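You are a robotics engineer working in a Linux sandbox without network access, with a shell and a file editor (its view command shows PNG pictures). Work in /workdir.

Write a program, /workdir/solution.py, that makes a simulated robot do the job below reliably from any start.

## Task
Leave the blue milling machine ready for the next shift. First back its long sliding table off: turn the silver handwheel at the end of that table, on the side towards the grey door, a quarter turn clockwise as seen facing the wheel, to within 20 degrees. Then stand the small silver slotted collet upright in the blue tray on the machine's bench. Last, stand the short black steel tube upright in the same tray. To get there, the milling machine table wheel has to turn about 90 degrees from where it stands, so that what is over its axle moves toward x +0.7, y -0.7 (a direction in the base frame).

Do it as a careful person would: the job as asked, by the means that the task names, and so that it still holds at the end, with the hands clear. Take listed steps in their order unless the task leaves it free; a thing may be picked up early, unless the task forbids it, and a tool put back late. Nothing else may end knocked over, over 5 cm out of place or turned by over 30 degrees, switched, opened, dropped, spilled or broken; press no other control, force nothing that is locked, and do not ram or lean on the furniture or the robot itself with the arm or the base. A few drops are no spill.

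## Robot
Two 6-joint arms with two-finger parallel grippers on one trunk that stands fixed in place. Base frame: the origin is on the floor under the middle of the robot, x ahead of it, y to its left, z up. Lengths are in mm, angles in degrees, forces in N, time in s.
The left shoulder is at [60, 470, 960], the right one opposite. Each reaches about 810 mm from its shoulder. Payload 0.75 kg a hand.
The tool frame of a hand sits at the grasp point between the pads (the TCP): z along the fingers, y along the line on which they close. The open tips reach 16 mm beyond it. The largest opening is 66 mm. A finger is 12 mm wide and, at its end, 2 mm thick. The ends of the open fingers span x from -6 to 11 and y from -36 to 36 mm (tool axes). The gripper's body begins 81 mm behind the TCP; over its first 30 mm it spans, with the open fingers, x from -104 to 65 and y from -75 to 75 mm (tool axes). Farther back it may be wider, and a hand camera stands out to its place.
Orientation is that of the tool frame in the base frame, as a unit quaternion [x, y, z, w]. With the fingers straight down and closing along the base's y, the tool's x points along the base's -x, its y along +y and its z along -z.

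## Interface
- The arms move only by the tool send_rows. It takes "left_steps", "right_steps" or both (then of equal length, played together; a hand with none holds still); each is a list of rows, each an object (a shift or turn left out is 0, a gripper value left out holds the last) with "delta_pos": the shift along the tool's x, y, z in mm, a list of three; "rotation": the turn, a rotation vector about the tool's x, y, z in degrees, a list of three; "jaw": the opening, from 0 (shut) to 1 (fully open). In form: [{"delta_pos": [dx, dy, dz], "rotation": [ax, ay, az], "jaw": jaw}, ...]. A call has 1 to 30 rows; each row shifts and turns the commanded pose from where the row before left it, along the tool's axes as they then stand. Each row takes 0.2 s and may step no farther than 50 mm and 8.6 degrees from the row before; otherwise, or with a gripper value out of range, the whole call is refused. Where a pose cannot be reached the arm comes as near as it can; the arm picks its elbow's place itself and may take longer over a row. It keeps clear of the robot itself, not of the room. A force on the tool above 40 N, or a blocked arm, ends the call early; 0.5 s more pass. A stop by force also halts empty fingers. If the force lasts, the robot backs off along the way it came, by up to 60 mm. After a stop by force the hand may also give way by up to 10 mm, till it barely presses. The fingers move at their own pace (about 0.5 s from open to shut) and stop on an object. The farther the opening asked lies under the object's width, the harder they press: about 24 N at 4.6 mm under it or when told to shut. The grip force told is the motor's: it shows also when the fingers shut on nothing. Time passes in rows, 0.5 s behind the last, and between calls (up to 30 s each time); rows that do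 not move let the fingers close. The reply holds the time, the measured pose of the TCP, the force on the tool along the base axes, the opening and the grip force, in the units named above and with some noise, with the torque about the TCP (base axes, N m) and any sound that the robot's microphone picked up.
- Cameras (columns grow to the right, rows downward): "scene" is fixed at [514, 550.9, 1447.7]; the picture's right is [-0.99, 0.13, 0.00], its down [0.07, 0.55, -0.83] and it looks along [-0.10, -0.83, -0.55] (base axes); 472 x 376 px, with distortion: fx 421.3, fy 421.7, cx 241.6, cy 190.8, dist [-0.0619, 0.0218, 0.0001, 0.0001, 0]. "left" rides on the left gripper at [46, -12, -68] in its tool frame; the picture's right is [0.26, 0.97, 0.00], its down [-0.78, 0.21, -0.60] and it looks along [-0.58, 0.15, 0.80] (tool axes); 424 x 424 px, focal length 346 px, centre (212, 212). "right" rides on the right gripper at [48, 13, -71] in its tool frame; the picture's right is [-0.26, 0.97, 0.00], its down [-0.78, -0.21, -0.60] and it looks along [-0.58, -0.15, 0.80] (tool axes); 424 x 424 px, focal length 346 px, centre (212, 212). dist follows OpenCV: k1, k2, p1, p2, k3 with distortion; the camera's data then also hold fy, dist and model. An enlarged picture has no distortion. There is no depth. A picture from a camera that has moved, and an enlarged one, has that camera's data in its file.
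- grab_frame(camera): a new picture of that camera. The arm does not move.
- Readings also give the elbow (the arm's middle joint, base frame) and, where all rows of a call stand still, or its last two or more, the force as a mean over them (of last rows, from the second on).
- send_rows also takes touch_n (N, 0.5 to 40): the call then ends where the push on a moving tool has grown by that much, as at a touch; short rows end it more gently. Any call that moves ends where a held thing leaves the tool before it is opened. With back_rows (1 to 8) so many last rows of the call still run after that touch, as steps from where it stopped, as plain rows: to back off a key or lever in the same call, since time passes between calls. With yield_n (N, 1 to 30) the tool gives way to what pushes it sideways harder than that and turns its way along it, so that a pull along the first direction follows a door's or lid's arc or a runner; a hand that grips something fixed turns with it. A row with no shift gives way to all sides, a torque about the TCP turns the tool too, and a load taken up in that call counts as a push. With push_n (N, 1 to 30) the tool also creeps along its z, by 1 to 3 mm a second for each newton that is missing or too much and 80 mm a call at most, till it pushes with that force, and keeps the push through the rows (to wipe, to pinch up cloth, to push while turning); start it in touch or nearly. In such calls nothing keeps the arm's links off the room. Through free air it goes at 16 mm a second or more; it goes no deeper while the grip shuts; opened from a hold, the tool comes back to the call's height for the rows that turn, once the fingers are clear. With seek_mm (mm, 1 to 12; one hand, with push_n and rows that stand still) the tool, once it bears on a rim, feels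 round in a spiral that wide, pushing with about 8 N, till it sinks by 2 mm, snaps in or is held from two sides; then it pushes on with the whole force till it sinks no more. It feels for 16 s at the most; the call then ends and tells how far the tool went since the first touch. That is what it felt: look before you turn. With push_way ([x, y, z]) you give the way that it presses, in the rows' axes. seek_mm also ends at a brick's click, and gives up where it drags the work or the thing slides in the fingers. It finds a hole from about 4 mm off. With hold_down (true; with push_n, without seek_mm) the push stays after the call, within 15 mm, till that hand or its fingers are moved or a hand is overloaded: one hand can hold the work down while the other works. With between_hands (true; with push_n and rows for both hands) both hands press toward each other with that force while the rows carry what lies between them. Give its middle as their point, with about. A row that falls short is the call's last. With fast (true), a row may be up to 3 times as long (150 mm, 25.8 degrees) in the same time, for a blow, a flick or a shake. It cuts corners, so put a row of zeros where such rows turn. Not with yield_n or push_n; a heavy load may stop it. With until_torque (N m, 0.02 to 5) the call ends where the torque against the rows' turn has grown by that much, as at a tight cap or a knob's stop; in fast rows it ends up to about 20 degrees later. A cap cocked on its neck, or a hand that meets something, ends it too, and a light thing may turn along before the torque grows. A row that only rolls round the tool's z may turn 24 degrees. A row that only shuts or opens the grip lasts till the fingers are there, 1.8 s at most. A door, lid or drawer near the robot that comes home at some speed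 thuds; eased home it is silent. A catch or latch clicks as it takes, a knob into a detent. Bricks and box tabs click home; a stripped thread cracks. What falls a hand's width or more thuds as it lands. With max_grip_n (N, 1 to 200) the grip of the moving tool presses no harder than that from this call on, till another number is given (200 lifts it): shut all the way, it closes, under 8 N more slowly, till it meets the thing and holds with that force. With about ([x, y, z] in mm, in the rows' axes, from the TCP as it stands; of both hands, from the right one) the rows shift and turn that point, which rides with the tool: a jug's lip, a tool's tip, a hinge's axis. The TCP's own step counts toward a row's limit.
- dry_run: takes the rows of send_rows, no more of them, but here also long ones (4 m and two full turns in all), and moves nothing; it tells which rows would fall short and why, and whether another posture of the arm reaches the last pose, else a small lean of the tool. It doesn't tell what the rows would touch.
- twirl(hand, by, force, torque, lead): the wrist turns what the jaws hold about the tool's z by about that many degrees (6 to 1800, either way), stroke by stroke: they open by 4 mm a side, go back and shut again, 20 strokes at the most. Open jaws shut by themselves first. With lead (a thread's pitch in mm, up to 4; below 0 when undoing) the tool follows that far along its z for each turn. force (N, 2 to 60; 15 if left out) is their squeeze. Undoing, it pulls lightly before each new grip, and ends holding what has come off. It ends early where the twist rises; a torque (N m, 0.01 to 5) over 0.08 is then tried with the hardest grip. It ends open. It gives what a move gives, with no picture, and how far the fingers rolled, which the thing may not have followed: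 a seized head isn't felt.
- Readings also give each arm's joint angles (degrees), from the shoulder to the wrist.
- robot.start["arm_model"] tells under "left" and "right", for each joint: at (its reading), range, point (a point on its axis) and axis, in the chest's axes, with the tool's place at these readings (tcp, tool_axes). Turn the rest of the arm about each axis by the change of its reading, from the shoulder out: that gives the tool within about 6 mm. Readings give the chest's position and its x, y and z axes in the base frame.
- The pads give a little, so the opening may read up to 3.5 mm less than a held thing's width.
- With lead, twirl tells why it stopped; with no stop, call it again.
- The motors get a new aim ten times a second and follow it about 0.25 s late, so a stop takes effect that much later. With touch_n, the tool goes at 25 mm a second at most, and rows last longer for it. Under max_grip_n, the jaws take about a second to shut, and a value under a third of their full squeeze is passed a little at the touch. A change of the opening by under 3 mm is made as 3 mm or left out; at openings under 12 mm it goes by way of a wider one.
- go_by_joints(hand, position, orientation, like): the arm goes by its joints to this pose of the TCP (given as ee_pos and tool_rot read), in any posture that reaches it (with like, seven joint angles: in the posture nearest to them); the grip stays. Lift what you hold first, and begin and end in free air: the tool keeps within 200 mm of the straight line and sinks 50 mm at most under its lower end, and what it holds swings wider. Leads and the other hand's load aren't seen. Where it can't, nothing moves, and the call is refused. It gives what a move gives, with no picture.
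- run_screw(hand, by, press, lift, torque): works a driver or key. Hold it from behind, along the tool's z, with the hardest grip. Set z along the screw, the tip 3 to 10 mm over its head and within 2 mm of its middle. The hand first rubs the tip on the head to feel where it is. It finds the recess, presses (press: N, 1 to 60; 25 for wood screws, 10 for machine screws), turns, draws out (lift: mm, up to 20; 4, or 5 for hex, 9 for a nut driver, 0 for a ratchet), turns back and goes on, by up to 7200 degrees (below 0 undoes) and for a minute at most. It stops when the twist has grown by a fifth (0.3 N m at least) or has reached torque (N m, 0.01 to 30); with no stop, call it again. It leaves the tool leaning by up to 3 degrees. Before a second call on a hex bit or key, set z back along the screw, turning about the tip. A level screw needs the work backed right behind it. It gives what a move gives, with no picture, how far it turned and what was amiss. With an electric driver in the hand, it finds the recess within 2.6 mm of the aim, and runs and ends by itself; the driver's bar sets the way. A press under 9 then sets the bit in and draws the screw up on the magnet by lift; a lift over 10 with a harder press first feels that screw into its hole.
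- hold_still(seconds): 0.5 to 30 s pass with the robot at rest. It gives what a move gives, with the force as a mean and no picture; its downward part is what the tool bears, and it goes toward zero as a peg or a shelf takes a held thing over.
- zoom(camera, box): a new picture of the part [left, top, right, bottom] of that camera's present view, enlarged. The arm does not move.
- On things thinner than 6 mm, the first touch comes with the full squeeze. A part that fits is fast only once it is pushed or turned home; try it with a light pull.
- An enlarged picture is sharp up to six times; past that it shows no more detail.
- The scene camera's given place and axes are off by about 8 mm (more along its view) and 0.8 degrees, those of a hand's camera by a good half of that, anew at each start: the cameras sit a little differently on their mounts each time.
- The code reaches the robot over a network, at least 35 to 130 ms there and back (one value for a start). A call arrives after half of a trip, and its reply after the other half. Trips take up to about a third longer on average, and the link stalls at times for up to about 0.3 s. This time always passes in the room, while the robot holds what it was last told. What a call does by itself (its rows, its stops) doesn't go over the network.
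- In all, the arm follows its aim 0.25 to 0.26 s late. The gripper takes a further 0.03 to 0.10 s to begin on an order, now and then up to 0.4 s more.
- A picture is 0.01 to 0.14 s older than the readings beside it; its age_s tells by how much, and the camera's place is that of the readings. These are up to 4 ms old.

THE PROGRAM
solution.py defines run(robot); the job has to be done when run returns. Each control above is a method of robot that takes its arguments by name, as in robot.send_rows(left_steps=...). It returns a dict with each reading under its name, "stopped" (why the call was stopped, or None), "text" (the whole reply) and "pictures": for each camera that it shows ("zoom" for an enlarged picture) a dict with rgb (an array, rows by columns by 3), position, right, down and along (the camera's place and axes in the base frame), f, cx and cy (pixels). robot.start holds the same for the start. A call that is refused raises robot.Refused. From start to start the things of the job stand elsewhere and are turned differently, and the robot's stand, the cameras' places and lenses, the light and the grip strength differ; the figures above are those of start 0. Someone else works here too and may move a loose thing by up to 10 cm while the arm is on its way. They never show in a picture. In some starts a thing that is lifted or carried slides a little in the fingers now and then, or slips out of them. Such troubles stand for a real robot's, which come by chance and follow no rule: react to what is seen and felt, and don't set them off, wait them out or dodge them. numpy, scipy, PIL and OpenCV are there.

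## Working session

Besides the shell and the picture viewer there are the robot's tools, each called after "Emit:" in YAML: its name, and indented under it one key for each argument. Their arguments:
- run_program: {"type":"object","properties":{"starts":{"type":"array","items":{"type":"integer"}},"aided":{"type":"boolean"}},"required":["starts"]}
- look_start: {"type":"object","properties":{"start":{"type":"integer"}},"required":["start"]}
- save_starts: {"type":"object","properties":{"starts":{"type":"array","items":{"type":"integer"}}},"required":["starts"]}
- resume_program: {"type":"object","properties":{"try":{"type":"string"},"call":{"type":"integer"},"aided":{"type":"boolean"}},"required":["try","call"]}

Start 0 reads:
time: 0.0
left_ee_pos: [285.3, 54.4, 1075.9]
left_tool_rot: [0.0, 1.0, 0.005, -0.003]
left_ft_force: [-0.9, 0.5, -0.1]
left_wrist_torque: [0.0, -0.03, -0.01]
left_opening: 65.9
left_grasp_force: 0.0
left_joint angles: [61.6, 25.6, 0.0, 50.7, 0.0, 104.4, 61.5]
left_elbow: [147.1, 309.0, 1205.1]
right_ee_pos: [333.7, -251.1, 1077.7]
right_tool_rot: [-0.001, 1.0, -0.001, -0.005]
right_ft_force: [-0.4, -0.1, 0.2]
right_wrist_torque: [-0.02, 0.02, 0.01]
right_opening: 65.9
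right_grasp_force: 0.0
right_joint angles: [38.5, -1.3, 0.0, 88.2, 0.3, 93.6, 38.3]
right_elbow: [101.1, -437.1, 1260.8]
chest position: [0.1, 0.0, 960.0]
chest axes: [[1.0, 0.0, 0.0], [0.0, 1.0, 0.0], [0.0, 0.0, 1.0]]
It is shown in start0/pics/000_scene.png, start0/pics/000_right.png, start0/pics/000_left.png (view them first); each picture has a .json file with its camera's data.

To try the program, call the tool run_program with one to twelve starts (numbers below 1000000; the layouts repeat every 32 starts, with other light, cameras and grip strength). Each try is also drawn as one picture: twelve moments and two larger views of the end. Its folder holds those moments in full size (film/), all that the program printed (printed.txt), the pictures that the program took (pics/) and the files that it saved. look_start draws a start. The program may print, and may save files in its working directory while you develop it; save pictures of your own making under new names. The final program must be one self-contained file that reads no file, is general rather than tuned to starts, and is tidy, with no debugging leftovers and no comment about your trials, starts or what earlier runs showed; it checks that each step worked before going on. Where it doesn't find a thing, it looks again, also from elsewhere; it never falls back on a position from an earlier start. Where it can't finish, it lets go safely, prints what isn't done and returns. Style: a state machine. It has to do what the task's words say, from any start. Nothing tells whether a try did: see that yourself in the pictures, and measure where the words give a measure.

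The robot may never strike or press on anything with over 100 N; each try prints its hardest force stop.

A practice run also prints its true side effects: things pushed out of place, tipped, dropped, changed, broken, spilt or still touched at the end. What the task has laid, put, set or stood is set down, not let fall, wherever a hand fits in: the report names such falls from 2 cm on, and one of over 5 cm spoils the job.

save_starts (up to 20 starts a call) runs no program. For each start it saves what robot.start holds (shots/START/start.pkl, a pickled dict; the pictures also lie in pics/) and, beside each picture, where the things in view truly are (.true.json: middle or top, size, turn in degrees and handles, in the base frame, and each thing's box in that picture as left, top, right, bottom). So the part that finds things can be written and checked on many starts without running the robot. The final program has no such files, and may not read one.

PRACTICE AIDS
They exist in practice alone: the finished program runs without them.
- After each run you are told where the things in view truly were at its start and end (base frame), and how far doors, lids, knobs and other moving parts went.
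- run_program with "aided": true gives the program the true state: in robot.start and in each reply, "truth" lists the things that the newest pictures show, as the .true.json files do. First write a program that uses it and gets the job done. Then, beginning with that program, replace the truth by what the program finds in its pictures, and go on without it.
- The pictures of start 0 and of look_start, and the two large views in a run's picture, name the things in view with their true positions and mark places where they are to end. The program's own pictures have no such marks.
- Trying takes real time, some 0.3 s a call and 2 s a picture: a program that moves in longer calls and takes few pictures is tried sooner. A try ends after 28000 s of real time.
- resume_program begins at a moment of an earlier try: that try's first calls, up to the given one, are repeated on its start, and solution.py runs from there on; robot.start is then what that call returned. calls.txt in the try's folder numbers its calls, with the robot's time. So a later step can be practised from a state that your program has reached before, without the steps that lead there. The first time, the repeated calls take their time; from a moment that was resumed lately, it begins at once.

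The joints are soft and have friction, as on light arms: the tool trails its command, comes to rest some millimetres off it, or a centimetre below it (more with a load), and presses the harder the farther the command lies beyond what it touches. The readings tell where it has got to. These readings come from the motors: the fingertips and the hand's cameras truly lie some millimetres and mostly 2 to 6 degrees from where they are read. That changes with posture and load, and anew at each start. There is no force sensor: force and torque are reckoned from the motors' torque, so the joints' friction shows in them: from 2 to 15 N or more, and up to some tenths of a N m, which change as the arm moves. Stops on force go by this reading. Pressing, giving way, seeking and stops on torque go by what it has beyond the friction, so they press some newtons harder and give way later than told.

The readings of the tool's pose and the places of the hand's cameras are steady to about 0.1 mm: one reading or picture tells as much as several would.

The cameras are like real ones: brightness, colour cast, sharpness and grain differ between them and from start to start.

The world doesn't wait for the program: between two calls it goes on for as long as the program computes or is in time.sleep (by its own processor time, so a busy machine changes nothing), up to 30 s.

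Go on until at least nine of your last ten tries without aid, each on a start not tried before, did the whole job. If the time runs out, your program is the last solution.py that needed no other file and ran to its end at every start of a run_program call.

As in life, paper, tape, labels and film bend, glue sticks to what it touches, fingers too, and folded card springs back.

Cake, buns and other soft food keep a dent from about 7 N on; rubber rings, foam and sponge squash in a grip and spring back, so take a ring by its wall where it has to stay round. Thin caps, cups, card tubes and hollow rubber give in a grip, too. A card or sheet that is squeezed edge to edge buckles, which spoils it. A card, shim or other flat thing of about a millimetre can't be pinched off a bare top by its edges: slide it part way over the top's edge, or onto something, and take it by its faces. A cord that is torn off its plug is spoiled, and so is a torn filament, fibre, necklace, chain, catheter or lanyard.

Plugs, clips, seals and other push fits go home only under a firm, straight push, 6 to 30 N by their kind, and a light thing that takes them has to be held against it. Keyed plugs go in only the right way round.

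```bash
cd /workdir; ls -laR . | head -50; cat start0/pics/*.json; nproc; free -g; python3 -V
```

```text
.:
total 16
drwxr-xr-x  4 agent agent 4096 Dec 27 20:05 .
drwxr-xr-x 22 root  root  4096 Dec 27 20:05 ..
drwxr-xr-x  2 agent agent 4096 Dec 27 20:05 pics
drwxr-xr-x  3 agent agent 4096 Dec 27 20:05 start0

./pics:
total 8
drwxr-xr-x 2 agent agent 4096 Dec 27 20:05 .
drwxr-xr-x 4 agent agent 4096 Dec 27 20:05 ..

./start0:
total 12
drwxr-xr-x 3 agent agent 4096 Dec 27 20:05 .
drwxr-xr-x 4 agent agent 4096 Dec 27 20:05 ..
drwxr-xr-x 2 agent agent 4096 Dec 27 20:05 pics

./start0/pics:
total 796
drwxr-xr-x 2 agent agent   4096 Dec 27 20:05 .
drwxr-xr-x 3 agent agent   4096 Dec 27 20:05 ..
-rw-r--r-- 1 agent agent    193 Jan  1  1970 000_left.json
-rw-r--r-- 1 agent agent 244026 Jan  1  1970 000_left.png
-rw-r--r-- 1 agent agent    198 Jan  1  1970 000_right.json
-rw-r--r-- 1 agent agent 266165 Jan  1  1970 000_right.png
-rw-r--r-- 1 agent agent    274 Jan  1  1970 000_scene.json
-rw-r--r-- 1 agent agent 280005 Jan  1  1970 000_scene.png
{"position": [240.2, 41.2, 1144.4], "right": [-0.255, 0.9669, 0.0123], "down": [0.7799, 0.1981, 0.5938], "along": [0.5717, 0.161, -0.8046], "f": 345.7, "cx": 212.0, "cy": 212.0, "age_s": 0.024}{"position": [286.1, -238.0, 1149.0], "right": [0.2548, 0.967, -0.0047], "down": [0.7826, -0.2035, 0.5884], "along": [0.5679, -0.1536, -0.8086], "f": 345.7, "cx": 212.0, "cy": 212.0, "age_s": 0.026}{"position": [514.0, 550.9, 1447.7], "right": [-0.9921, 0.1253, 0.0], "down": [0.0691, 0.5471, -0.8342], "along": [-0.1045, -0.8276, -0.5514], "f": 421.3, "cx": 241.6, "cy": 190.8, "fy": 421.7, "dist": [-0.0619, 0.0218, 0.0001, 0.0001, 0], "model": "radial", "age_s": 0.037}2
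               total        used        free      shared  buff/cache   available
Mem:               3           0           3           0           0           3
Swap:              0           0           0
Python 3.13.15
```

View /workdir/start0/pics/000_scene.png

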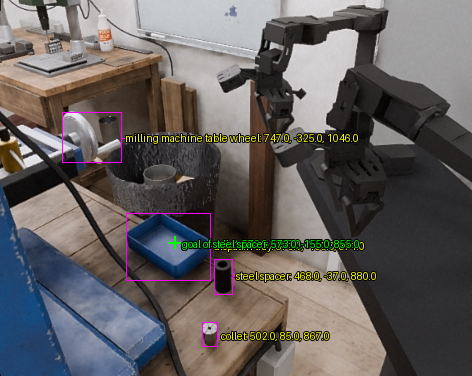

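View /workdir/start0/pics/000_right.png

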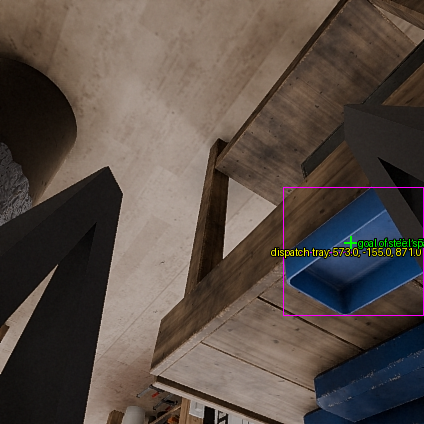

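View /workdir/start0/pics/000_left.png

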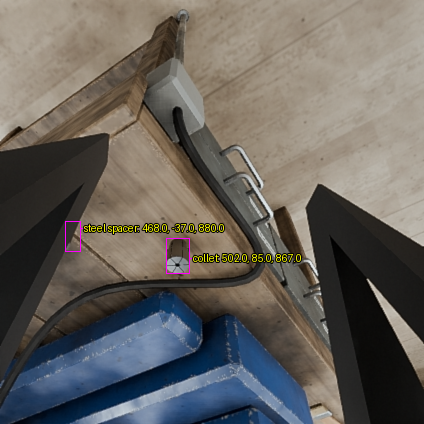

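Emit:
save_starts:
  starts: [0,1,2,3,4,5,6,7,8,9,10,11,12,13,14,15,16,17,18,19]

```text
shots/0: start.pkl, pics/000_scene.true.json, pics/000_right.true.json, pics/000_left.true.json
shots/1: start.pkl, pics/000_scene.true.json, pics/000_right.true.json, pics/000_left.true.json
shots/2: start.pkl, pics/000_scene.true.json, pics/000_right.true.json, pics/000_left.true.json
shots/3: start.pkl, pics/000_scene.true.json, pics/000_right.true.json, pics/000_left.true.json
shots/4: start.pkl, pics/000_scene.true.json, pics/000_right.true.json, pics/000_left.true.json
shots/5: start.pkl, pics/000_scene.true.json, pics/000_right.true.json, pics/000_left.true.json
shots/6: start.pkl, pics/000_scene.true.json, pics/000_right.true.json, pics/000_left.true.json
shots/7: start.pkl, pics/000_scene.true.json, pics/000_right.true.json, pics/000_left.true.json
shots/8: start.pkl, pics/000_scene.true.json, pics/000_right.true.json, pics/000_left.true.json
shots/9: start.pkl, pics/000_scene.true.json, pics/000_right.true.json, pics/000_left.true.json
shots/10: start.pkl, pics/000_scene.true.json, pics/000_right.true.json, pics/000_left.true.json
shots/11: start.pkl, pics/000_scene.true.json, pics/000_right.true.json, pics/000_left.true.json
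shots/12: start.pkl, pics/000_scene.true.json, pics/000_right.true.json, pics/000_left.true.json
shots/13: start.pkl, pics/000_scene.true.json, pics/000_right.true.json, pics/000_left.true.json
shots/14: start.pkl, pics/000_scene.true.json, pics/000_right.true.json, pics/000_left.true.json
shots/15: start.pkl, pics/000_scene.true.json, pics/000_right.true.json, pics/000_left.true.json
shots/16: start.pkl, pics/000_scene.true.json, pics/000_right.true.json, pics/000_left.true.json
shots/17: start.pkl, pics/000_scene.true.json, pics/000_right.true.json, pics/000_left.true.json
shots/18: start.pkl, pics/000_scene.true.json, pics/000_right.true.json, pics/000_left.true.json
shots/19: start.pkl, pics/000_scene.true.json, pics/000_right.true.json, pics/000_left.true.json
```

Emit:
look_start:
  start: 1

```text
time: 0.0
left_ee_pos: [281.3, 66.3, 1105.9]
left_tool_rot: [0.003, 1.0, 0.006, -0.003]
left_ft_force: [0.2, -0.9, 0.0]
left_wrist_torque: [-0.04, 0.04, 0.0]
left_opening: 66.0
left_grasp_force: 0.0
left_joint angles: [61.3, 24.7, 0.0, 46.3, -0.1, 109.8, 60.9]
left_elbow: [146.0, 312.9, 1208.0]
right_ee_pos: [331.2, -255.7, 1121.4]
right_tool_rot: [-0.001, 1.0, -0.004, -0.004]
right_ft_force: [0.3, 0.5, -0.2]
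right_wrist_torque: [0.01, -0.04, 0.02]
right_opening: 66.0
right_grasp_force: 0.0
right_joint angles: [38.3, -1.0, 0.0, 79.4, 0.0, 102.3, 38.2]
right_elbow: [102.1, -435.9, 1261.0]
chest position: [-0.2, -0.3, 959.9]
chest axes: [[1.0, -0.0002, 0.0], [0.0002, 1.0, 0.0], [0.0, 0.0, 1.0]]
pictures: runs/002_start1/pics/000_scene.png, runs/002_start1/pics/000_right.png, runs/002_start1/pics/000_left.png
```

```bash
cd /workdir; ls -R shots/0 runs | head -40; cat shots/0/pics/*.true.json; python3 -c "
import pickle,pprint
d=pickle.load(open('shots/0/start.pkl','rb'))
for k,v in d.items():
    if k=='pictures':
        for c,p in v.items(): print(c,{a:(b if a!='rgb' else b.shape) for a,b in p.items()})
    else: print(k, v)
"; pip list 2>/dev/null
```

```text
runs:
002_start1

runs/002_start1:
pics

runs/002_start1/pics:
000_left.json
000_left.png
000_right.json
000_right.png
000_scene.json
000_scene.png

shots/0:
pics
start.pkl

shots/0/pics:
000_left.json
000_left.png
000_left.true.json
000_right.json
000_right.png
000_right.true.json
000_scene.json
000_scene.png
000_scene.true.json
{"time_s": 0.0, "things": [{"name": "milling machine table wheel", "centre": [747.0, -325.0, 1046.0], "handles": [[697.0, -341.0, 1012.0]], "moves": "turns", "axis": [0.71, 0.71, 0.0], "pivot": [750.0, -325.0, 1050.0], "now": -0.0, "shut_open": [-7200.0, 7200.0]}, {"name": "collet", "centre": [502.0, 85.0, 867.0], "size": [24.0, 24.0, 34.0], "yaw": 105.0, "tilt": 0, "foot_top_z": [850.0, 884.0], "box": [166, 238, 189, 273]}, {"name": "out tray", "top": [573.0, -155.0, 855.0], "size": [154.0, 94.0], "yaw": 132.0}, {"name": "steel spacer", "centre": [468.0, -37.0, 880.0], "size": [32.0, 28.0, 60.0], "yaw": 111.0, "tilt": 0, "foot_top_z": [850.0, 910.0], "box": [65, 221, 80, 251]}, {"name": "dispatch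 tray", "centre": [573.0, -155.0, 871.0], "size": [160.0, 100.0, 40.0], "yaw": 132.0, "tilt": 1, "foot_top_z": [850.0, 893.0]}]}{"time_s": 0.0, "things": [{"name": "milling machine table wheel", "centre": [747.0, -325.0, 1046.0], "handles": [[697.0, -341.0, 1012.0]], "moves": "turns", "axis": [0.71, 0.71, 0.0], "pivot": [750.0, -325.0, 1050.0], "now": -0.0, "shut_open": [-7200.0, 7200.0]}, {"name": "collet", "centre": [502.0, 85.0, 867.0], "size": [24.0, 24.0, 34.0], "yaw": 105.0, "tilt": 0, "foot_top_z": [850.0, 884.0]}, {"name": "out tray", "top": [573.0, -155.0, 855.0], "size": [154.0, 94.0], "yaw": 132.0}, {"name": "steel spacer", "centre": [468.0, -37.0, 880.0], "size": [32.0, 28.0, 60.0], "yaw": 111.0, "tilt": 0, "foot_top_z": [850.0, 910.0]}, {"name": "dispatch tray", "centre": [573.0, -155.0, 871.0], "size": [160.0, 100.0, 40.0], "yaw": 132.0, "tilt": 1, "foot_top_z": [850.0, 893.0], "box": [283, 187, 423, 315]}]}{"time_s": 0.0, "things": [{"name": "milling machine table wheel", "centre": [747.0, -325.0, 1046.0], "handles": [[697.0, -341.0, 1012.0]], "moves": "turns", "axis": [0.71, 0.71, 0.0], "pivot": [750.0, -325.0, 1050.0], "now": -0.0, "shut_open": [-7200.0, 7200.0], "box": [62, 112, 121, 162]}, {"name": "collet", "centre": [502.0, 85.0, 867.0], "size": [24.0, 24.0, 34.0], "yaw": 105.0, "tilt": 0, "foot_top_z": [850.0, 884.0], "box": [202, 322, 217, 346]}, {"name": "out tray", "top": [573.0, -155.0, 855.0], "size": [154.0, 94.0], "yaw": 132.0}, {"name": "steel spacer", "centre": [468.0, -37.0, 880.0], "size": [32.0, 28.0, 60.0], "yaw": 111.0, "tilt": 0, "foot_top_z": [850.0, 910.0], "box": [214, 259, 232, 294]}, {"name": "dispatch tray", "centre": [573.0, -155.0, 871.0], "size": [160.0, 100.0, 40.0], "yaw": 132.0, "tilt": 1, "foot_top_z": [850.0, 893.0], "box":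 [126, 213, 210, 280]}]}stopped None
text time: 0.0
left_ee_pos: [285.3, 54.4, 1075.9]
left_tool_rot: [0.0, 1.0, 0.005, -0.003]
left_ft_force: [-0.9, 0.5, -0.1]
left_wrist_torque: [0.0, -0.03, -0.01]
left_opening: 65.9
left_grasp_force: 0.0
left_joint angles: [61.6, 25.6, 0.0, 50.7, 0.0, 104.4, 61.5]
left_elbow: [147.1, 309.0, 1205.1]
right_ee_pos: [333.7, -251.1, 1077.7]
right_tool_rot: [-0.001, 1.0, -0.001, -0.005]
right_ft_force: [-0.4, -0.1, 0.2]
right_wrist_torque: [-0.02, 0.02, 0.01]
right_opening: 65.9
right_grasp_force: 0.0
right_joint angles: [38.5, -1.3, 0.0, 88.2, 0.3, 93.6, 38.3]
right_elbow: [101.1, -437.1, 1260.8]
chest position: [0.1, 0.0, 960.0]
chest axes: [[1.0, 0.0, 0.0], [0.0, 1.0, 0.0], [0.0, 0.0, 1.0]]
time 0.0
left_ee_pos [285.3, 54.4, 1075.9]
left_tool_rot [0.0, 1.0, 0.005, -0.003]
left_ft_force [-0.9, 0.5, -0.1]
left_wrist_torque [0.0, -0.03, -0.01]
left_opening 65.9
left_grasp_force 0.0
left_joint angles [61.6, 25.6, 0.0, 50.7, 0.0, 104.4, 61.5]
left_elbow [147.1, 309.0, 1205.1]
right_ee_pos [333.7, -251.1, 1077.7]
right_tool_rot [-0.001, 1.0, -0.001, -0.005]
right_ft_force [-0.4, -0.1, 0.2]
right_wrist_torque [-0.02, 0.02, 0.01]
right_opening 65.9
right_grasp_force 0.0
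right_joint angles [38.5, -1.3, 0.0, 88.2, 0.3, 93.6, 38.3]
right_elbow [101.1, -437.1, 1260.8]
chest position [0.1, 0.0, 960.0]
chest axes [[1.0, 0.0, 0.0], [0.0, 1.0, 0.0], [0.0, 0.0, 1.0]]
scene {'position': array([ 514. ,  550.9, 1447.7]), 'right': array([-0.9921,  0.1253,  0.    ]), 'down': array([ 0.0691,  0.5471, -0.8342]), 'along': array([-0.1045, -0.8276, -0.5514]), 'f': 421.3, 'cx': 241.6, 'cy': 190.8, 'fy': 421.7, 'dist': array([-0.0619,  0.0218,  0.0001,  0.0001,  0.    ]), 'model': 'radial', 'age_s': 0.037, 'rgb': (376, 472, 3)}
right {'position': array([ 286.1, -238. , 1149. ]), 'right': array([ 0.2548,  0.967 , -0.0047]), 'down': array([ 0.7826, -0.2035,  0.5884]), 'along': array([ 0.5679, -0.1536, -0.8086]), 'f': 345.7, 'cx': 212.0, 'cy': 212.0, 'age_s': 0.026, 'rgb': (424, 424, 3)}
left {'position': array([ 240.2,   41.2, 1144.4]), 'right': array([-0.255 ,  0.9669,  0.0123]), 'down': array([0.7799, 0.1981, 0.5938]), 'along': array([ 0.5717,  0.161 , -0.8046]), 'f': 345.7, 'cx': 212.0, 'cy': 212.0, 'age_s': 0.024, 'rgb': (424, 424, 3)}
arm_model {'left': {'at': [61.56, 25.64, 0.0, 50.67, 0.03, 104.39, 61.49], 'range': [[-175.0, 175.0], [-104.0, 70.0], [0.0, 0.0], [2.0, 178.0], [-175.0, 175.0], [-105.0, 126.0], [-175.0, 175.0]], 'point': [[60.0, 470.0, -48.0], [60.0, 470.0, 0.0], [60.0, 470.0, 0.0], [147.4, 308.6, 244.7], [240.0, 137.8, 292.0], [286.2, 52.4, 315.7], [285.6, 53.5, 210.9]], 'axis': [[0.0, 0.0, -1.0], [0.8793, 0.4763, 0.0], [0.0, 0.0, 0.0], [0.8793, 0.4763, 0.0], [-0.4628, 0.8543, -0.2366], [0.8793, 0.4762, -0.0005], [0.0063, -0.0105, 0.9999]], 'slides': [False, False, False, False, False, False, False], 'tcp': [285.1, 54.5, 115.9], 'tool_axes': [[-1.0, 0.0005, 0.0055], [0.0006, 0.9999, 0.0105], [-0.0055, 0.0105, -0.9999]]}, 'right': {'at': [38.46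, -1.28, 0.0, 88.22, 0.29, 93.63, 38.35], 'range': [[-175.0, 175.0], [-104.0, 70.0], [0.0, 0.0], [2.0, 178.0], [-175.0, 175.0], [-105.0, 126.0], [-175.0, 175.0]], 'point': [[60.0, -470.0, -48.1], [60.0, -470.0, 0.0], [60.0, -470.0, 0.0], [101.3, -437.2, 301.3], [257.7, -312.9, 312.0], [335.9, -250.8, 317.3], [334.8, -251.0, 212.6]], 'axis': [[0.0, 0.0, 1.0], [-0.622, 0.783, 0.0], [0.0, 0.0, 0.0], [-0.622, 0.783, 0.0], [0.7819, 0.6211, 0.0535], [-0.6222, 0.7828, 0.0051], [-0.0109, -0.0021, -0.9999]], 'slides': [False, False, False, False, False, False, False], 'tcp': [333.8, -251.2, 117.6], 'tool_axes': [[-0.9999, -0.0016, 0.0101], [-0.0016, 1.0, -0.0021], [-0.0101, -0.0021, -0.9999]]}}
```

View /workdir/runs/002_start1/pics/000_scene.png

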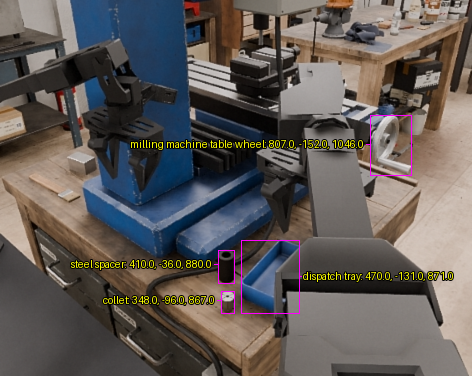

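Emit:
save_starts:
  starts: [20,21,22,23,24,25,26,27,28,29,30,31,32,33,34,35,36,37,38,39]

```text
shots/20: start.pkl, pics/000_scene.true.json, pics/000_right.true.json, pics/000_left.true.json
shots/21: start.pkl, pics/000_scene.true.json, pics/000_right.true.json, pics/000_left.true.json
shots/22: start.pkl, pics/000_scene.true.json, pics/000_right.true.json, pics/000_left.true.json
shots/23: start.pkl, pics/000_scene.true.json, pics/000_right.true.json, pics/000_left.true.json
shots/24: start.pkl, pics/000_scene.true.json, pics/000_right.true.json, pics/000_left.true.json
shots/25: start.pkl, pics/000_scene.true.json, pics/000_right.true.json, pics/000_left.true.json
shots/26: start.pkl, pics/000_scene.true.json, pics/000_right.true.json, pics/000_left.true.json
shots/27: start.pkl, pics/000_scene.true.json, pics/000_right.true.json, pics/000_left.true.json
shots/28: start.pkl, pics/000_scene.true.json, pics/000_right.true.json, pics/000_left.true.json
shots/29: start.pkl, pics/000_scene.true.json, pics/000_right.true.json, pics/000_left.true.json
shots/30: start.pkl, pics/000_scene.true.json, pics/000_right.true.json, pics/000_left.true.json
shots/31: start.pkl, pics/000_scene.true.json, pics/000_right.true.json, pics/000_left.true.json
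shots/32: start.pkl, pics/000_scene.true.json, pics/000_right.true.json, pics/000_left.true.json
shots/33: start.pkl, pics/000_scene.true.json, pics/000_right.true.json, pics/000_left.true.json
shots/34: start.pkl, pics/000_scene.true.json, pics/000_right.true.json, pics/000_left.true.json
shots/35: start.pkl, pics/000_scene.true.json, pics/000_right.true.json, pics/000_left.true.json
shots/36: start.pkl, pics/000_scene.true.json, pics/000_right.true.json, pics/000_left.true.json
shots/37: start.pkl, pics/000_scene.true.json, pics/000_right.true.json, pics/000_left.true.json
shots/38: start.pkl, pics/000_scene.true.json, pics/000_right.true.json, pics/000_left.true.json
shots/39: start.pkl, pics/000_scene.true.json, pics/000_right.true.json, pics/000_left.true.json
```

```bash
cd /workdir; mkdir -p tools; cat > tools/survey.py <<'E'
import pickle,json,glob,numpy as np
from PIL import Image, ImageDraw
for s in range(40):
    d=pickle.load(open(f'shots/{s}/start.pkl','rb'))
    T={}
    for c in ['scene','left','right']:
        for t in json.load(open(f'shots/{s}/pics/000_{c}.true.json'))['things']:
            T.setdefault(t['name'],t)
            if 'box' in t: T[t['name']].setdefault('seen',[]).append(c[0])
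    w=T.get('milling machine table wheel',{})
    print(s,'cam',d['pictures']['scene']['position'].round(), d['pictures']['scene']['f'], d['pictures']['scene']['rgb'].shape[:2],'L',np.round(d['left_ee_pos']),'R',np.round(d['right_ee_pos']))
    print('    W',w.get('pivot'),w.get('axis'),w.get('handles'),w.get('seen'))
    print('    ',[(n[:6],t.get('centre'),t.get('yaw'),t.get('size'),''.join(t.get('seen',''))) for n,t in T.items() if n not in('milling machine table wheel','out tray')])
E
python3 tools/survey.py
```

```text
0 cam [ 514.  551. 1448.] 421.3 (376, 472) L [ 285.   54. 1076.] R [ 334. -251. 1078.]
    W [750.0, -325.0, 1050.0] [0.71, 0.71, 0.0] [[697.0, -341.0, 1012.0]] ['s']
     [('collet', [502.0, 85.0, 867.0], 105.0, [24.0, 24.0, 34.0], 'sl'), ('steel ', [468.0, -37.0, 880.0], 111.0, [32.0, 28.0, 60.0], 'sl'), ('dispat', [573.0, -155.0, 871.0], 132.0, [160.0, 100.0, 40.0], 'sr')]
1 cam [ -86. -502. 1478.] 453.9 (376, 472) L [ 281.   66. 1106.] R [ 331. -256. 1121.]
    W [810.0, -150.0, 1050.0] [0.0, 1.0, 0.0] [[784.0, -198.0, 1012.0]] ['s', 'r']
     [('collet', [348.0, -96.0, 867.0], 42.0, [24.0, 24.0, 34.0], 'slr'), ('steel ', [410.0, -36.0, 880.0], -40.0, [32.0, 28.0, 60.0], 'sl'), ('dispat', [470.0, -131.0, 871.0], 8.0, [160.0, 100.0, 40.0], 'slr')]
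2 cam [ 963. -408. 1572.] 385.4 (376, 472) L [ 280.   75. 1077.] R [ 356. -220. 1077.]
    W [810.0, -150.0, 1050.0] [0.0, 1.0, 0.0] [[784.0, -198.0, 1012.0]] ['s']
     [('collet', [381.0, -126.0, 867.0], 51.0, [24.0, 24.0, 34.0], 'sr'), ('steel ', [447.0, -103.0, 880.0], -137.0, [32.0, 28.0, 60.0], 'sr'), ('dispat', [674.0, -76.0, 870.0], 32.0, [160.0, 100.0, 40.0], 'slr')]
3 cam [1040. -250. 1611.] 375.0 (376, 472) L [ 287.   37. 1076.] R [ 277. -222. 1157.]
    W [810.0, -150.0, 1050.0] [0.0, 1.0, 0.0] [[784.0, -198.0, 1012.0]] ['s', 'r']
     [('collet', [345.0, -156.0, 867.0], 43.0, [24.0, 24.0, 34.0], 'sr'), ('steel ', [339.0, -12.0, 880.0], -82.0, [32.0, 28.0, 60.0], 'slr'), ('dispat', [607.0, -118.0, 870.0], -172.0, [160.0, 100.0, 40.0], 'slr')]
4 cam [ 903. -660. 1452.] 458.9 (376, 472) L [ 289.   26. 1075.] R [ 334. -371. 1106.]
    W [760.0, -200.0, 1050.0] [0.0, 1.0, 0.0] [[734.0, -248.0, 1012.0]] ['s', 'r']
     [('collet', [263.0, -216.0, 867.0], -167.0, [24.0, 24.0, 34.0], 's'), ('steel ', [325.0, -64.0, 880.0], -149.0, [32.0, 28.0, 60.0], 'sl'), ('dispat', [555.0, -130.0, 870.0], -144.0, [160.0, 100.0, 40.0], 'sl')]
5 cam [  593. -1121.  1836.] 477.4 (376, 472) L [ 396.  470. 1072.] R [ 319. -372. 1078.]
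    W [679.0, -467.0, 1050.0] [0.71, 0.71, 0.0] [[626.0, -482.0, 1012.0]] ['s', 'r']
     [('collet', [398.0, -182.0, 867.0], -16.0, [24.0, 24.0, 34.0], 's'), ('steel ', [451.0, 10.0, 880.0], -38.0, [32.0, 28.0, 60.0], 's'), ('dispat', [576.0, -309.0, 871.0], 111.0, [160.0, 100.0, 40.0], 'sr')]
6 cam [-182. -632. 1895.] 477.4 (376, 472) L [ 397.  470. 1110.] R [ 220. -793. 1110.]
    W [679.0, -396.0, 1050.0] [0.71, 0.71, 0.0] [[626.0, -411.0, 1012.0]] ['s']
     [('collet', [443.0, 34.0, 867.0], 135.0, [24.0, 24.0, 34.0], 's'), ('steel ', [448.0, -21.0, 880.0], 140.0, [32.0, 28.0, 60.0], 's')]
7 cam [ 525. -666. 1684.] 443.2 (376, 472) L [ 290.   11. 1075.] R [ 315. -376. 1078.]
    W [679.0, -396.0, 1050.0] [0.71, 0.71, 0.0] [[626.0, -411.0, 1012.0]] ['s', 'r']
     [('collet', [375.0, 9.0, 867.0], 32.0, [24.0, 24.0, 34.0], 'sl'), ('steel ', [434.0, -65.0, 880.0], 158.0, [32.0, 28.0, 60.0], 'sl'), ('dispat', [494.0, -179.0, 871.0], 143.0, [160.0, 100.0, 40.0], 'slr')]
8 cam [1056. -395. 1531.] 405.3 (376, 472) L [ 284.   55. 1075.] R [ 344. -237. 1077.]
    W [810.0, -150.0, 1050.0] [0.0, 1.0, 0.0] [[784.0, -198.0, 1012.0]] ['s']
     [('collet', [321.0, 11.0, 867.0], 51.0, [24.0, 24.0, 34.0], 'sl'), ('steel ', [381.0, -103.0, 880.0], -3.0, [32.0, 28.0, 60.0], 'slr'), ('dispat', [614.0, -108.0, 871.0], -137.0, [160.0, 100.0, 40.0], 'slr')]
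9 cam [ 838. -687. 1477.] 475.8 (376, 472) L [ 283.   60. 1076.] R [ 329. -259. 1078.]
    W [810.0, -150.0, 1050.0] [0.0, 1.0, 0.0] [[784.0, -198.0, 1012.0]] ['s']
     [('collet', [379.0, -128.0, 867.0], 77.0, [24.0, 24.0, 34.0], 'sr'), ('steel ', [373.0, -17.0, 880.0], 88.0, [32.0, 28.0, 60.0], 'sl'), ('dispat', [611.0, -129.0, 871.0], 18.0, [160.0, 100.0, 40.0], 'slr')]
10 cam [ 676. -728. 1569.] 413.5 (376, 472) L [ 290.   11. 1075.] R [ 330. -366. 1078.]
    W [679.0, -396.0, 1050.0] [0.71, 0.71, 0.0] [[626.0, -411.0, 1012.0]] ['s']
     [('collet', [435.0, -86.0, 867.0], 8.0, [24.0, 24.0, 34.0], 'sl'), ('steel ', [383.0, 20.0, 880.0], 53.0, [32.0, 28.0, 60.0], 'sl'), ('dispat', [584.0, -229.0, 871.0], 29.0, [160.0, 100.0, 40.0], 'slr')]
11 cam [1052. -869. 1688.] 477.4 (376, 472) L [ 282.   62. 1075.] R [ 401. -342. 1078.]
    W [760.0, -150.0, 1050.0] [0.0, 1.0, 0.0] [[734.0, -198.0, 1012.0]] ['s']
     [('collet', [368.0, -156.0, 867.0], 33.0, [24.0, 24.0, 34.0], 's'), ('steel ', [318.0, -94.0, 880.0], -114.0, [32.0, 28.0, 60.0], 'sl'), ('dispat', [565.0, -102.0, 871.0], -47.0, [160.0, 100.0, 40.0], 'sl'), ('mill d', [367.0, 90.0, 641.0], None, None, 'l')]
12 cam [ 981. -440. 2052.] 477.4 (376, 472) L [ 396.  470. 1102.] R [ 315. -276. 1106.]
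    W [760.0, -200.0, 1050.0] [0.0, 1.0, 0.0] [[734.0, -248.0, 1012.0]] ['s']
     [('collet', [315.0, -191.0, 867.0], -13.0, [24.0, 24.0, 34.0], 'sr'), ('steel ', [262.0, -67.0, 880.0], 34.0, [32.0, 28.0, 60.0], 's'), ('alumin', [420.0, 530.0, 870.0], -80.0, [70.0, 40.0, 40.0], 'll'), ('swarf ', [467.0, 521.0, 854.0], -7.0, [22.0, 10.0, 8.0], 'llll'), ('steel ', [530.0, 560.0, 870.0], -85.0, [60.0, 40.0, 40.0], 'l'), ('dispat', [512.0, -175.0, 871.0], -61.0, [160.0, 100.0, 40.0], 'sr')]
13 cam [  489. -1050.  1796.] 477.4 (376, 472) L [ 290.   14. 1075.] R [ 283. -308. 1182.]
    W [679.0, -396.0, 1050.0] [0.71, 0.71, 0.0] [[626.0, -411.0, 1012.0]] ['s', 'r']
     [('collet', [332.0, -65.0, 867.0], -125.0, [24.0, 24.0, 34.0], 'sl'), ('steel ', [465.0, -41.0, 880.0], -177.0, [32.0, 28.0, 60.0], 'sl'), ('dispat', [542.0, -230.0, 871.0], 166.0, [160.0, 100.0, 40.0], 'sr')]
14 cam [ 839. -623. 1752.] 342.0 (376, 472) L [ 285.   51. 1075.] R [ 260. -775. 1065.]
    W [750.0, -325.0, 1050.0] [0.71, 0.71, 0.0] [[697.0, -341.0, 1012.0]] ['s']
     [('collet', [493.0, -28.0, 867.0], -150.0, [24.0, 24.0, 34.0], 'sl'), ('steel ', [466.0, 69.0, 880.0], 116.0, [32.0, 28.0, 60.0], 'sl')]
15 cam [ 367.  487. 1535.] 419.7 (376, 472) L [ 289.   31. 1075.] R [ 301. -291. 1154.]
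    W [679.0, -396.0, 1050.0] [0.71, 0.71, 0.0] [[626.0, -411.0, 1012.0]] ['s', 'r']
     [('collet', [376.0, -85.0, 867.0], 127.0, [24.0, 24.0, 34.0], 'sl'), ('steel ', [447.0, 48.0, 880.0], 131.0, [32.0, 28.0, 60.0], 'sl'), ('dispat', [523.0, -227.0, 871.0], -51.0, [160.0, 100.0, 40.0], 'sr')]
16 cam [ 682. -544. 1709.] 468.2 (376, 472) L [ 289.   34. 1075.] R [ 390. -269. 1077.]
    W [810.0, -150.0, 1050.0] [0.0, 1.0, 0.0] [[784.0, -198.0, 1012.0]] ['s']
     [('collet', [323.0, -48.0, 867.0], -64.0, [24.0, 24.0, 34.0], 'sl'), ('steel ', [416.0, -89.0, 880.0], -107.0, [32.0, 28.0, 60.0], 'sr'), ('dispat', [632.0, -114.0, 871.0], -70.0, [160.0, 100.0, 40.0], 'slr')]
17 cam [ 906. -526. 1662.] 387.3 (376, 472) L [ 286.   40. 1075.] R [ 336. -332. 1078.]
    W [810.0, -200.0, 1050.0] [0.0, 1.0, 0.0] [[784.0, -248.0, 1012.0]] ['s']
     [('collet', [355.0, -201.0, 867.0], 71.0, [24.0, 24.0, 34.0], 'sr'), ('steel ', [323.0, 29.0, 880.0], 64.0, [32.0, 28.0, 60.0], 'sl'), ('dispat', [581.0, -130.0, 870.0], 24.0, [160.0, 100.0, 40.0], 'sl')]
18 cam [ 876. -400. 1702.] 356.4 (376, 472) L [ 276.   90. 1077.] R [ 349. -230. 1077.]
    W [810.0, -150.0, 1050.0] [0.0, 1.0, 0.0] [[784.0, -198.0, 1012.0]] ['s']
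     [('collet', [308.0, -37.0, 867.0], -48.0, [24.0, 24.0, 34.0], 'sl'), ('steel ', [303.0, 82.0, 880.0], -2.0, [32.0, 28.0, 60.0], 'sl'), ('dispat', [624.0, -104.0, 871.0], -146.0, [160.0, 100.0, 40.0], 'slr')]
19 cam [ 692. -635. 1621.] 418.6 (376, 472) L [ 289.   32. 1076.] R [ 329. -327. 1132.]
    W [750.0, -325.0, 1050.0] [0.71, 0.71, 0.0] [[697.0, -340.0, 1012.0]] ['s', 'r']
     [('collet', [499.0, -37.0, 867.0], 116.0, [24.0, 24.0, 34.0], 'sl'), ('steel ', [424.0, -10.0, 880.0], 3.0, [32.0, 28.0, 60.0], 'sl')]
20 cam [  346. -1070.  1711.] 417.5 (376, 472) L [ 397.  470. 1139.] R [ 144. -720. 1139.]
    W [608.0, -537.0, 1050.0] [0.71, 0.71, 0.0] [[556.0, -553.0, 1012.0]] ['s']
     [('collet', [346.0, -158.0, 867.0], 20.0, [24.0, 24.0, 34.0], 's'), ('steel ', [392.0, -189.0, 880.0], -80.0, [32.0, 28.0, 60.0], 's')]
21 cam [  352. -1144.  1615.] 477.4 (376, 472) L [ 300.  470. 1150.] R [ 150. -723. 1147.]
    W [679.0, -467.0, 1050.0] [0.71, 0.71, 0.0] [[626.0, -482.0, 1012.0]] ['s']
     [('collet', [479.0, -113.0, 867.0], -91.0, [24.0, 24.0, 34.0], 's'), ('steel ', [385.0, -68.0, 880.0], 104.0, [32.0, 28.0, 60.0], 's')]
22 cam [ 327. -884. 1688.] 477.4 (376, 472) L [ 283.   64. 1075.] R [ 211. -692. 1130.]
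    W [750.0, -325.0, 1050.0] [0.71, 0.71, 0.0] [[697.0, -341.0, 1012.0]] ['s']
     [('collet', [477.0, 115.0, 867.0], -94.0, [24.0, 24.0, 34.0], 'sl'), ('steel ', [636.0, -18.0, 880.0], -77.0, [32.0, 28.0, 60.0], 'sl')]
23 cam [ 838. -741. 1433.] 469.6 (376, 472) L [ 289.   27. 1074.] R [ 371. -272. 1078.]
    W [810.0, -150.0, 1050.0] [0.0, 1.0, 0.0] [[784.0, -198.0, 1012.0]] ['s']
     [('collet', [359.0, -168.0, 867.0], 27.0, [24.0, 24.0, 34.0], 's'), ('steel ', [369.0, -30.0, 880.0], -124.0, [32.0, 28.0, 60.0], 'sl'), ('dispat', [601.0, -104.0, 871.0], 116.0, [160.0, 100.0, 40.0], 'slr')]
24 cam [ 874. -398. 1663.] 379.4 (376, 472) L [ 282.   58. 1076.] R [ 352. -227. 1077.]
    W [810.0, -150.0, 1050.0] [0.0, 1.0, 0.0] [[784.0, -198.0, 1012.0]] ['s']
     [('collet', [315.0, -100.0, 867.0], 85.0, [24.0, 24.0, 34.0], 'sl'), ('steel ', [364.0, -54.0, 880.0], -37.0, [32.0, 28.0, 60.0], 'sl'), ('dispat', [597.0, -105.0, 871.0], -99.0, [160.0, 100.0, 40.0], 'slr')]
25 cam [ 844. -353. 1674.] 365.5 (376, 472) L [ 287.   40. 1076.] R [ 356. -220. 1077.]
    W [760.0, -150.0, 1050.0] [0.0, 1.0, 0.0] [[734.0, -198.0, 1012.0]] ['s']
     [('collet', [273.0, -78.0, 867.0], 150.0, [24.0, 24.0, 34.0], 's'), ('steel ', [319.0, -30.0, 880.0], 0.0, [32.0, 28.0, 60.0], 'sl'), ('dispat', [578.0, -145.0, 871.0], 175.0, [160.0, 100.0, 40.0], 'slr')]
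26 cam [ 935. -364. 1604.] 370.3 (376, 472) L [ 286.   38. 1075.] R [ 334. -252. 1113.]
    W [760.0, -200.0, 1050.0] [0.0, 1.0, 0.0] [[734.0, -248.0, 1012.0]] ['s', 'r']
     [('collet', [376.0, -154.0, 867.0], -23.0, [24.0, 24.0, 34.0], 'sr'), ('steel ', [317.0, -105.0, 880.0], 162.0, [32.0, 28.0, 60.0], 'sl'), ('dispat', [552.0, -164.0, 871.0], 45.0, [160.0, 100.0, 40.0], 'slr')]
27 cam [ 574.  367. 1660.] 403.7 (376, 472) L [ 287.   44. 1075.] R [ 428. -375. 1077.]
    W [750.0, -325.0, 1050.0] [0.71, 0.71, 0.0] [[697.0, -341.0, 1012.0]] ['s', 'r']
     [('collet', [438.0, 55.0, 867.0], -125.0, [24.0, 24.0, 34.0], 'sl'), ('steel ', [549.0, -63.0, 880.0], -75.0, [32.0, 28.0, 60.0], 'sl'), ('dispat', [628.0, -148.0, 871.0], 18.0, [160.0, 100.0, 40.0], 'slr')]
28 cam [ 639.  360. 1673.] 394.9 (376, 472) L [ 290.   25. 1074.] R [ 343. -239. 1077.]
    W [750.0, -325.0, 1050.0] [0.71, 0.71, 0.0] [[697.0, -341.0, 1012.0]] ['s']
     [('collet', [410.0, -14.0, 867.0], -52.0, [24.0, 24.0, 34.0], 'sl'), ('steel ', [479.0, 98.0, 880.0], 52.0, [32.0, 28.0, 60.0], 'sl'), ('dispat', [666.0, -215.0, 871.0], -178.0, [160.0, 100.0, 40.0], 'sr')]
29 cam [  217. -1069.  1640.] 477.4 (376, 472) L [ 397.  470. 1130.] R [ 173. -714. 1127.]
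    W [679.0, -396.0, 1050.0] [0.71, 0.71, 0.0] [[626.0, -411.0, 1012.0]] ['s']
     [('collet', [385.0, -21.0, 867.0], 77.0, [24.0, 24.0, 34.0], 's'), ('steel ', [514.0, -100.0, 880.0], -31.0, [32.0, 28.0, 60.0], 's')]
30 cam [ 720. -784. 1954.] 477.4 (376, 472) L [ 285.   56. 1105.] R [ 288. -205. 1117.]
    W [810.0, -150.0, 1050.0] [0.0, 1.0, 0.0] [[784.0, -198.0, 1012.0]] ['s']
     [('collet', [343.0, -153.0, 867.0], 41.0, [24.0, 24.0, 34.0], 'sr'), ('steel ', [332.0, 19.0, 880.0], 1.0, [32.0, 28.0, 60.0], 'sl')]
31 cam [ 775. -532. 1688.] 416.2 (376, 472) L [ 287.   25. 1075.] R [ 397. -359. 1101.]
    W [760.0, -200.0, 1050.0] [0.0, 1.0, 0.0] [[734.0, -248.0, 1012.0]] ['s', 'r']
     [('collet', [291.0, -72.0, 867.0], -140.0, [24.0, 24.0, 34.0], 'sl'), ('steel ', [274.0, -185.0, 880.0], 16.0, [32.0, 28.0, 60.0], 's'), ('dispat', [488.0, -175.0, 871.0], -11.0, [160.0, 100.0, 40.0], 'sr')]
32 cam [  312. -1030.  1495.] 477.4 (376, 472) L [ 287.   43. 1096.] R [ 207. -695. 1127.]
    W [750.0, -325.0, 1050.0] [0.71, 0.71, 0.0] [[697.0, -341.0, 1012.0]] ['s']
     [('collet', [502.0, 85.0, 867.0], 105.0, [24.0, 24.0, 34.0], 'sl'), ('steel ', [468.0, -37.0, 880.0], 111.0, [32.0, 28.0, 60.0], 's'), ('dispat', [573.0, -155.0, 871.0], 132.0, [160.0, 100.0, 40.0], 's')]
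33 cam [1190. -610. 1762.] 477.4 (376, 472) L [ 287.   46. 1075.] R [ 303. -184. 1137.]
    W [810.0, -150.0, 1050.0] [0.0, 1.0, 0.0] [[784.0, -198.0, 1012.0]] ['s']
     [('collet', [348.0, -96.0, 867.0], 42.0, [24.0, 24.0, 34.0], 'slr'), ('steel ', [410.0, -36.0, 880.0], -40.0, [32.0, 28.0, 60.0], 'slr'), ('dispat', [470.0, -131.0, 871.0], 8.0, [160.0, 100.0, 40.0], 'slr')]
34 cam [1009. -415. 1526.] 383.2 (376, 472) L [ 282.   68. 1108.] R [ 311. -280. 1133.]
    W [810.0, -150.0, 1050.0] [0.0, 1.0, 0.0] [[784.0, -198.0, 1012.0]] ['s', 'r']
     [('collet', [381.0, -126.0, 867.0], 51.0, [24.0, 24.0, 34.0], 'slr'), ('steel ', [447.0, -103.0, 880.0], -137.0, [32.0, 28.0, 60.0], 'sl')]
35 cam [ 310. -758. 1528.] 383.8 (376, 472) L [ 289.   23. 1075.] R [ 270. -230. 1149.]
    W [810.0, -150.0, 1050.0] [0.0, 1.0, 0.0] [[784.0, -198.0, 1012.0]] ['s']
     [('collet', [345.0, -156.0, 867.0], 43.0, [24.0, 24.0, 34.0], 'sr'), ('steel ', [339.0, -12.0, 880.0], -82.0, [32.0, 28.0, 60.0], 'slr'), ('dispat', [607.0, -118.0, 870.0], -173.0, [160.0, 100.0, 40.0], 'slr')]
36 cam [ 779. -508. 1660.] 389.0 (376, 472) L [ 285.   37. 1075.] R [ 326. -331. 1130.]
    W [760.0, -200.0, 1050.0] [0.0, 1.0, 0.0] [[734.0, -248.0, 1012.0]] ['s', 'r']
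     [('collet', [263.0, -216.0, 867.0], -167.0, [24.0, 24.0, 34.0], 's'), ('steel ', [325.0, -64.0, 880.0], -149.0, [32.0, 28.0, 60.0], 'sl'), ('dispat', [555.0, -130.0, 870.0], -144.0, [160.0, 100.0, 40.0], 'slr')]
37 cam [ 429.  691. 1671.] 477.4 (376, 472) L [ 396.  470. 1110.] R [ 308. -388. 1115.]
    W [679.0, -467.0, 1050.0] [0.71, 0.71, 0.0] [[626.0, -482.0, 1012.0]] ['s', 'r']
     [('collet', [398.0, -182.0, 867.0], -16.0, [24.0, 24.0, 34.0], 's'), ('steel ', [451.0, 10.0, 880.0], -38.0, [32.0, 28.0, 60.0], 's'), ('dispat', [576.0, -309.0, 871.0], 111.0, [160.0, 100.0, 40.0], 'sr')]
38 cam [ 279. -856. 1716.] 477.4 (376, 472) L [ 288.   35. 1075.] R [ 180. -711. 1150.]
    W [679.0, -396.0, 1050.0] [0.71, 0.71, 0.0] [[626.0, -411.0, 1012.0]] ['s']
     [('collet', [443.0, 34.0, 867.0], 135.0, [24.0, 24.0, 34.0], 'sl'), ('steel ', [448.0, -21.0, 880.0], 140.0, [32.0, 28.0, 60.0], 'sl'), ('dispat', [514.0, -240.0, 871.0], 130.0, [160.0, 100.0, 40.0], 's')]
39 cam [ 507. -658. 1799.] 477.4 (376, 472) L [ 300.  469. 1158.] R [ 299. -356. 1177.]
    W [679.0, -396.0, 1050.0] [0.71, 0.71, 0.0] [[626.0, -411.0, 1012.0]] ['s', 'r']
     [('collet', [375.0, 9.0, 867.0], 32.0, [24.0, 24.0, 34.0], 's'), ('steel ', [434.0, -65.0, 880.0], 158.0, [32.0, 28.0, 60.0], 's'), ('dispat', [494.0, -179.0, 871.0], 143.0, [160.0, 100.0, 40.0], 'sr')]
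```

```bash
cd /workdir; mkdir -p view; cat > tools/mosaic.py <<'E'
import pickle,json,glob,numpy as np
from PIL import Image, ImageDraw
for k in range(4):
    M=Image.new('RGB',(472*4,376*3))
    for i in range(12):
        s=k*12+i
        if s>=40: break
        d=pickle.load(open(f'shots/{s}/start.pkl','rb'))
        im=Image.fromarray(d['pictures']['scene']['rgb']); ImageDraw.Draw(im).text((4,4),str(s),fill=(255,255,0))
        M.paste(im,(472*(i%4),376*(i//4)))
    M.save(f'view/m{k}.png')
E
python3 tools/mosaic.py
```

```text
(no output)
```

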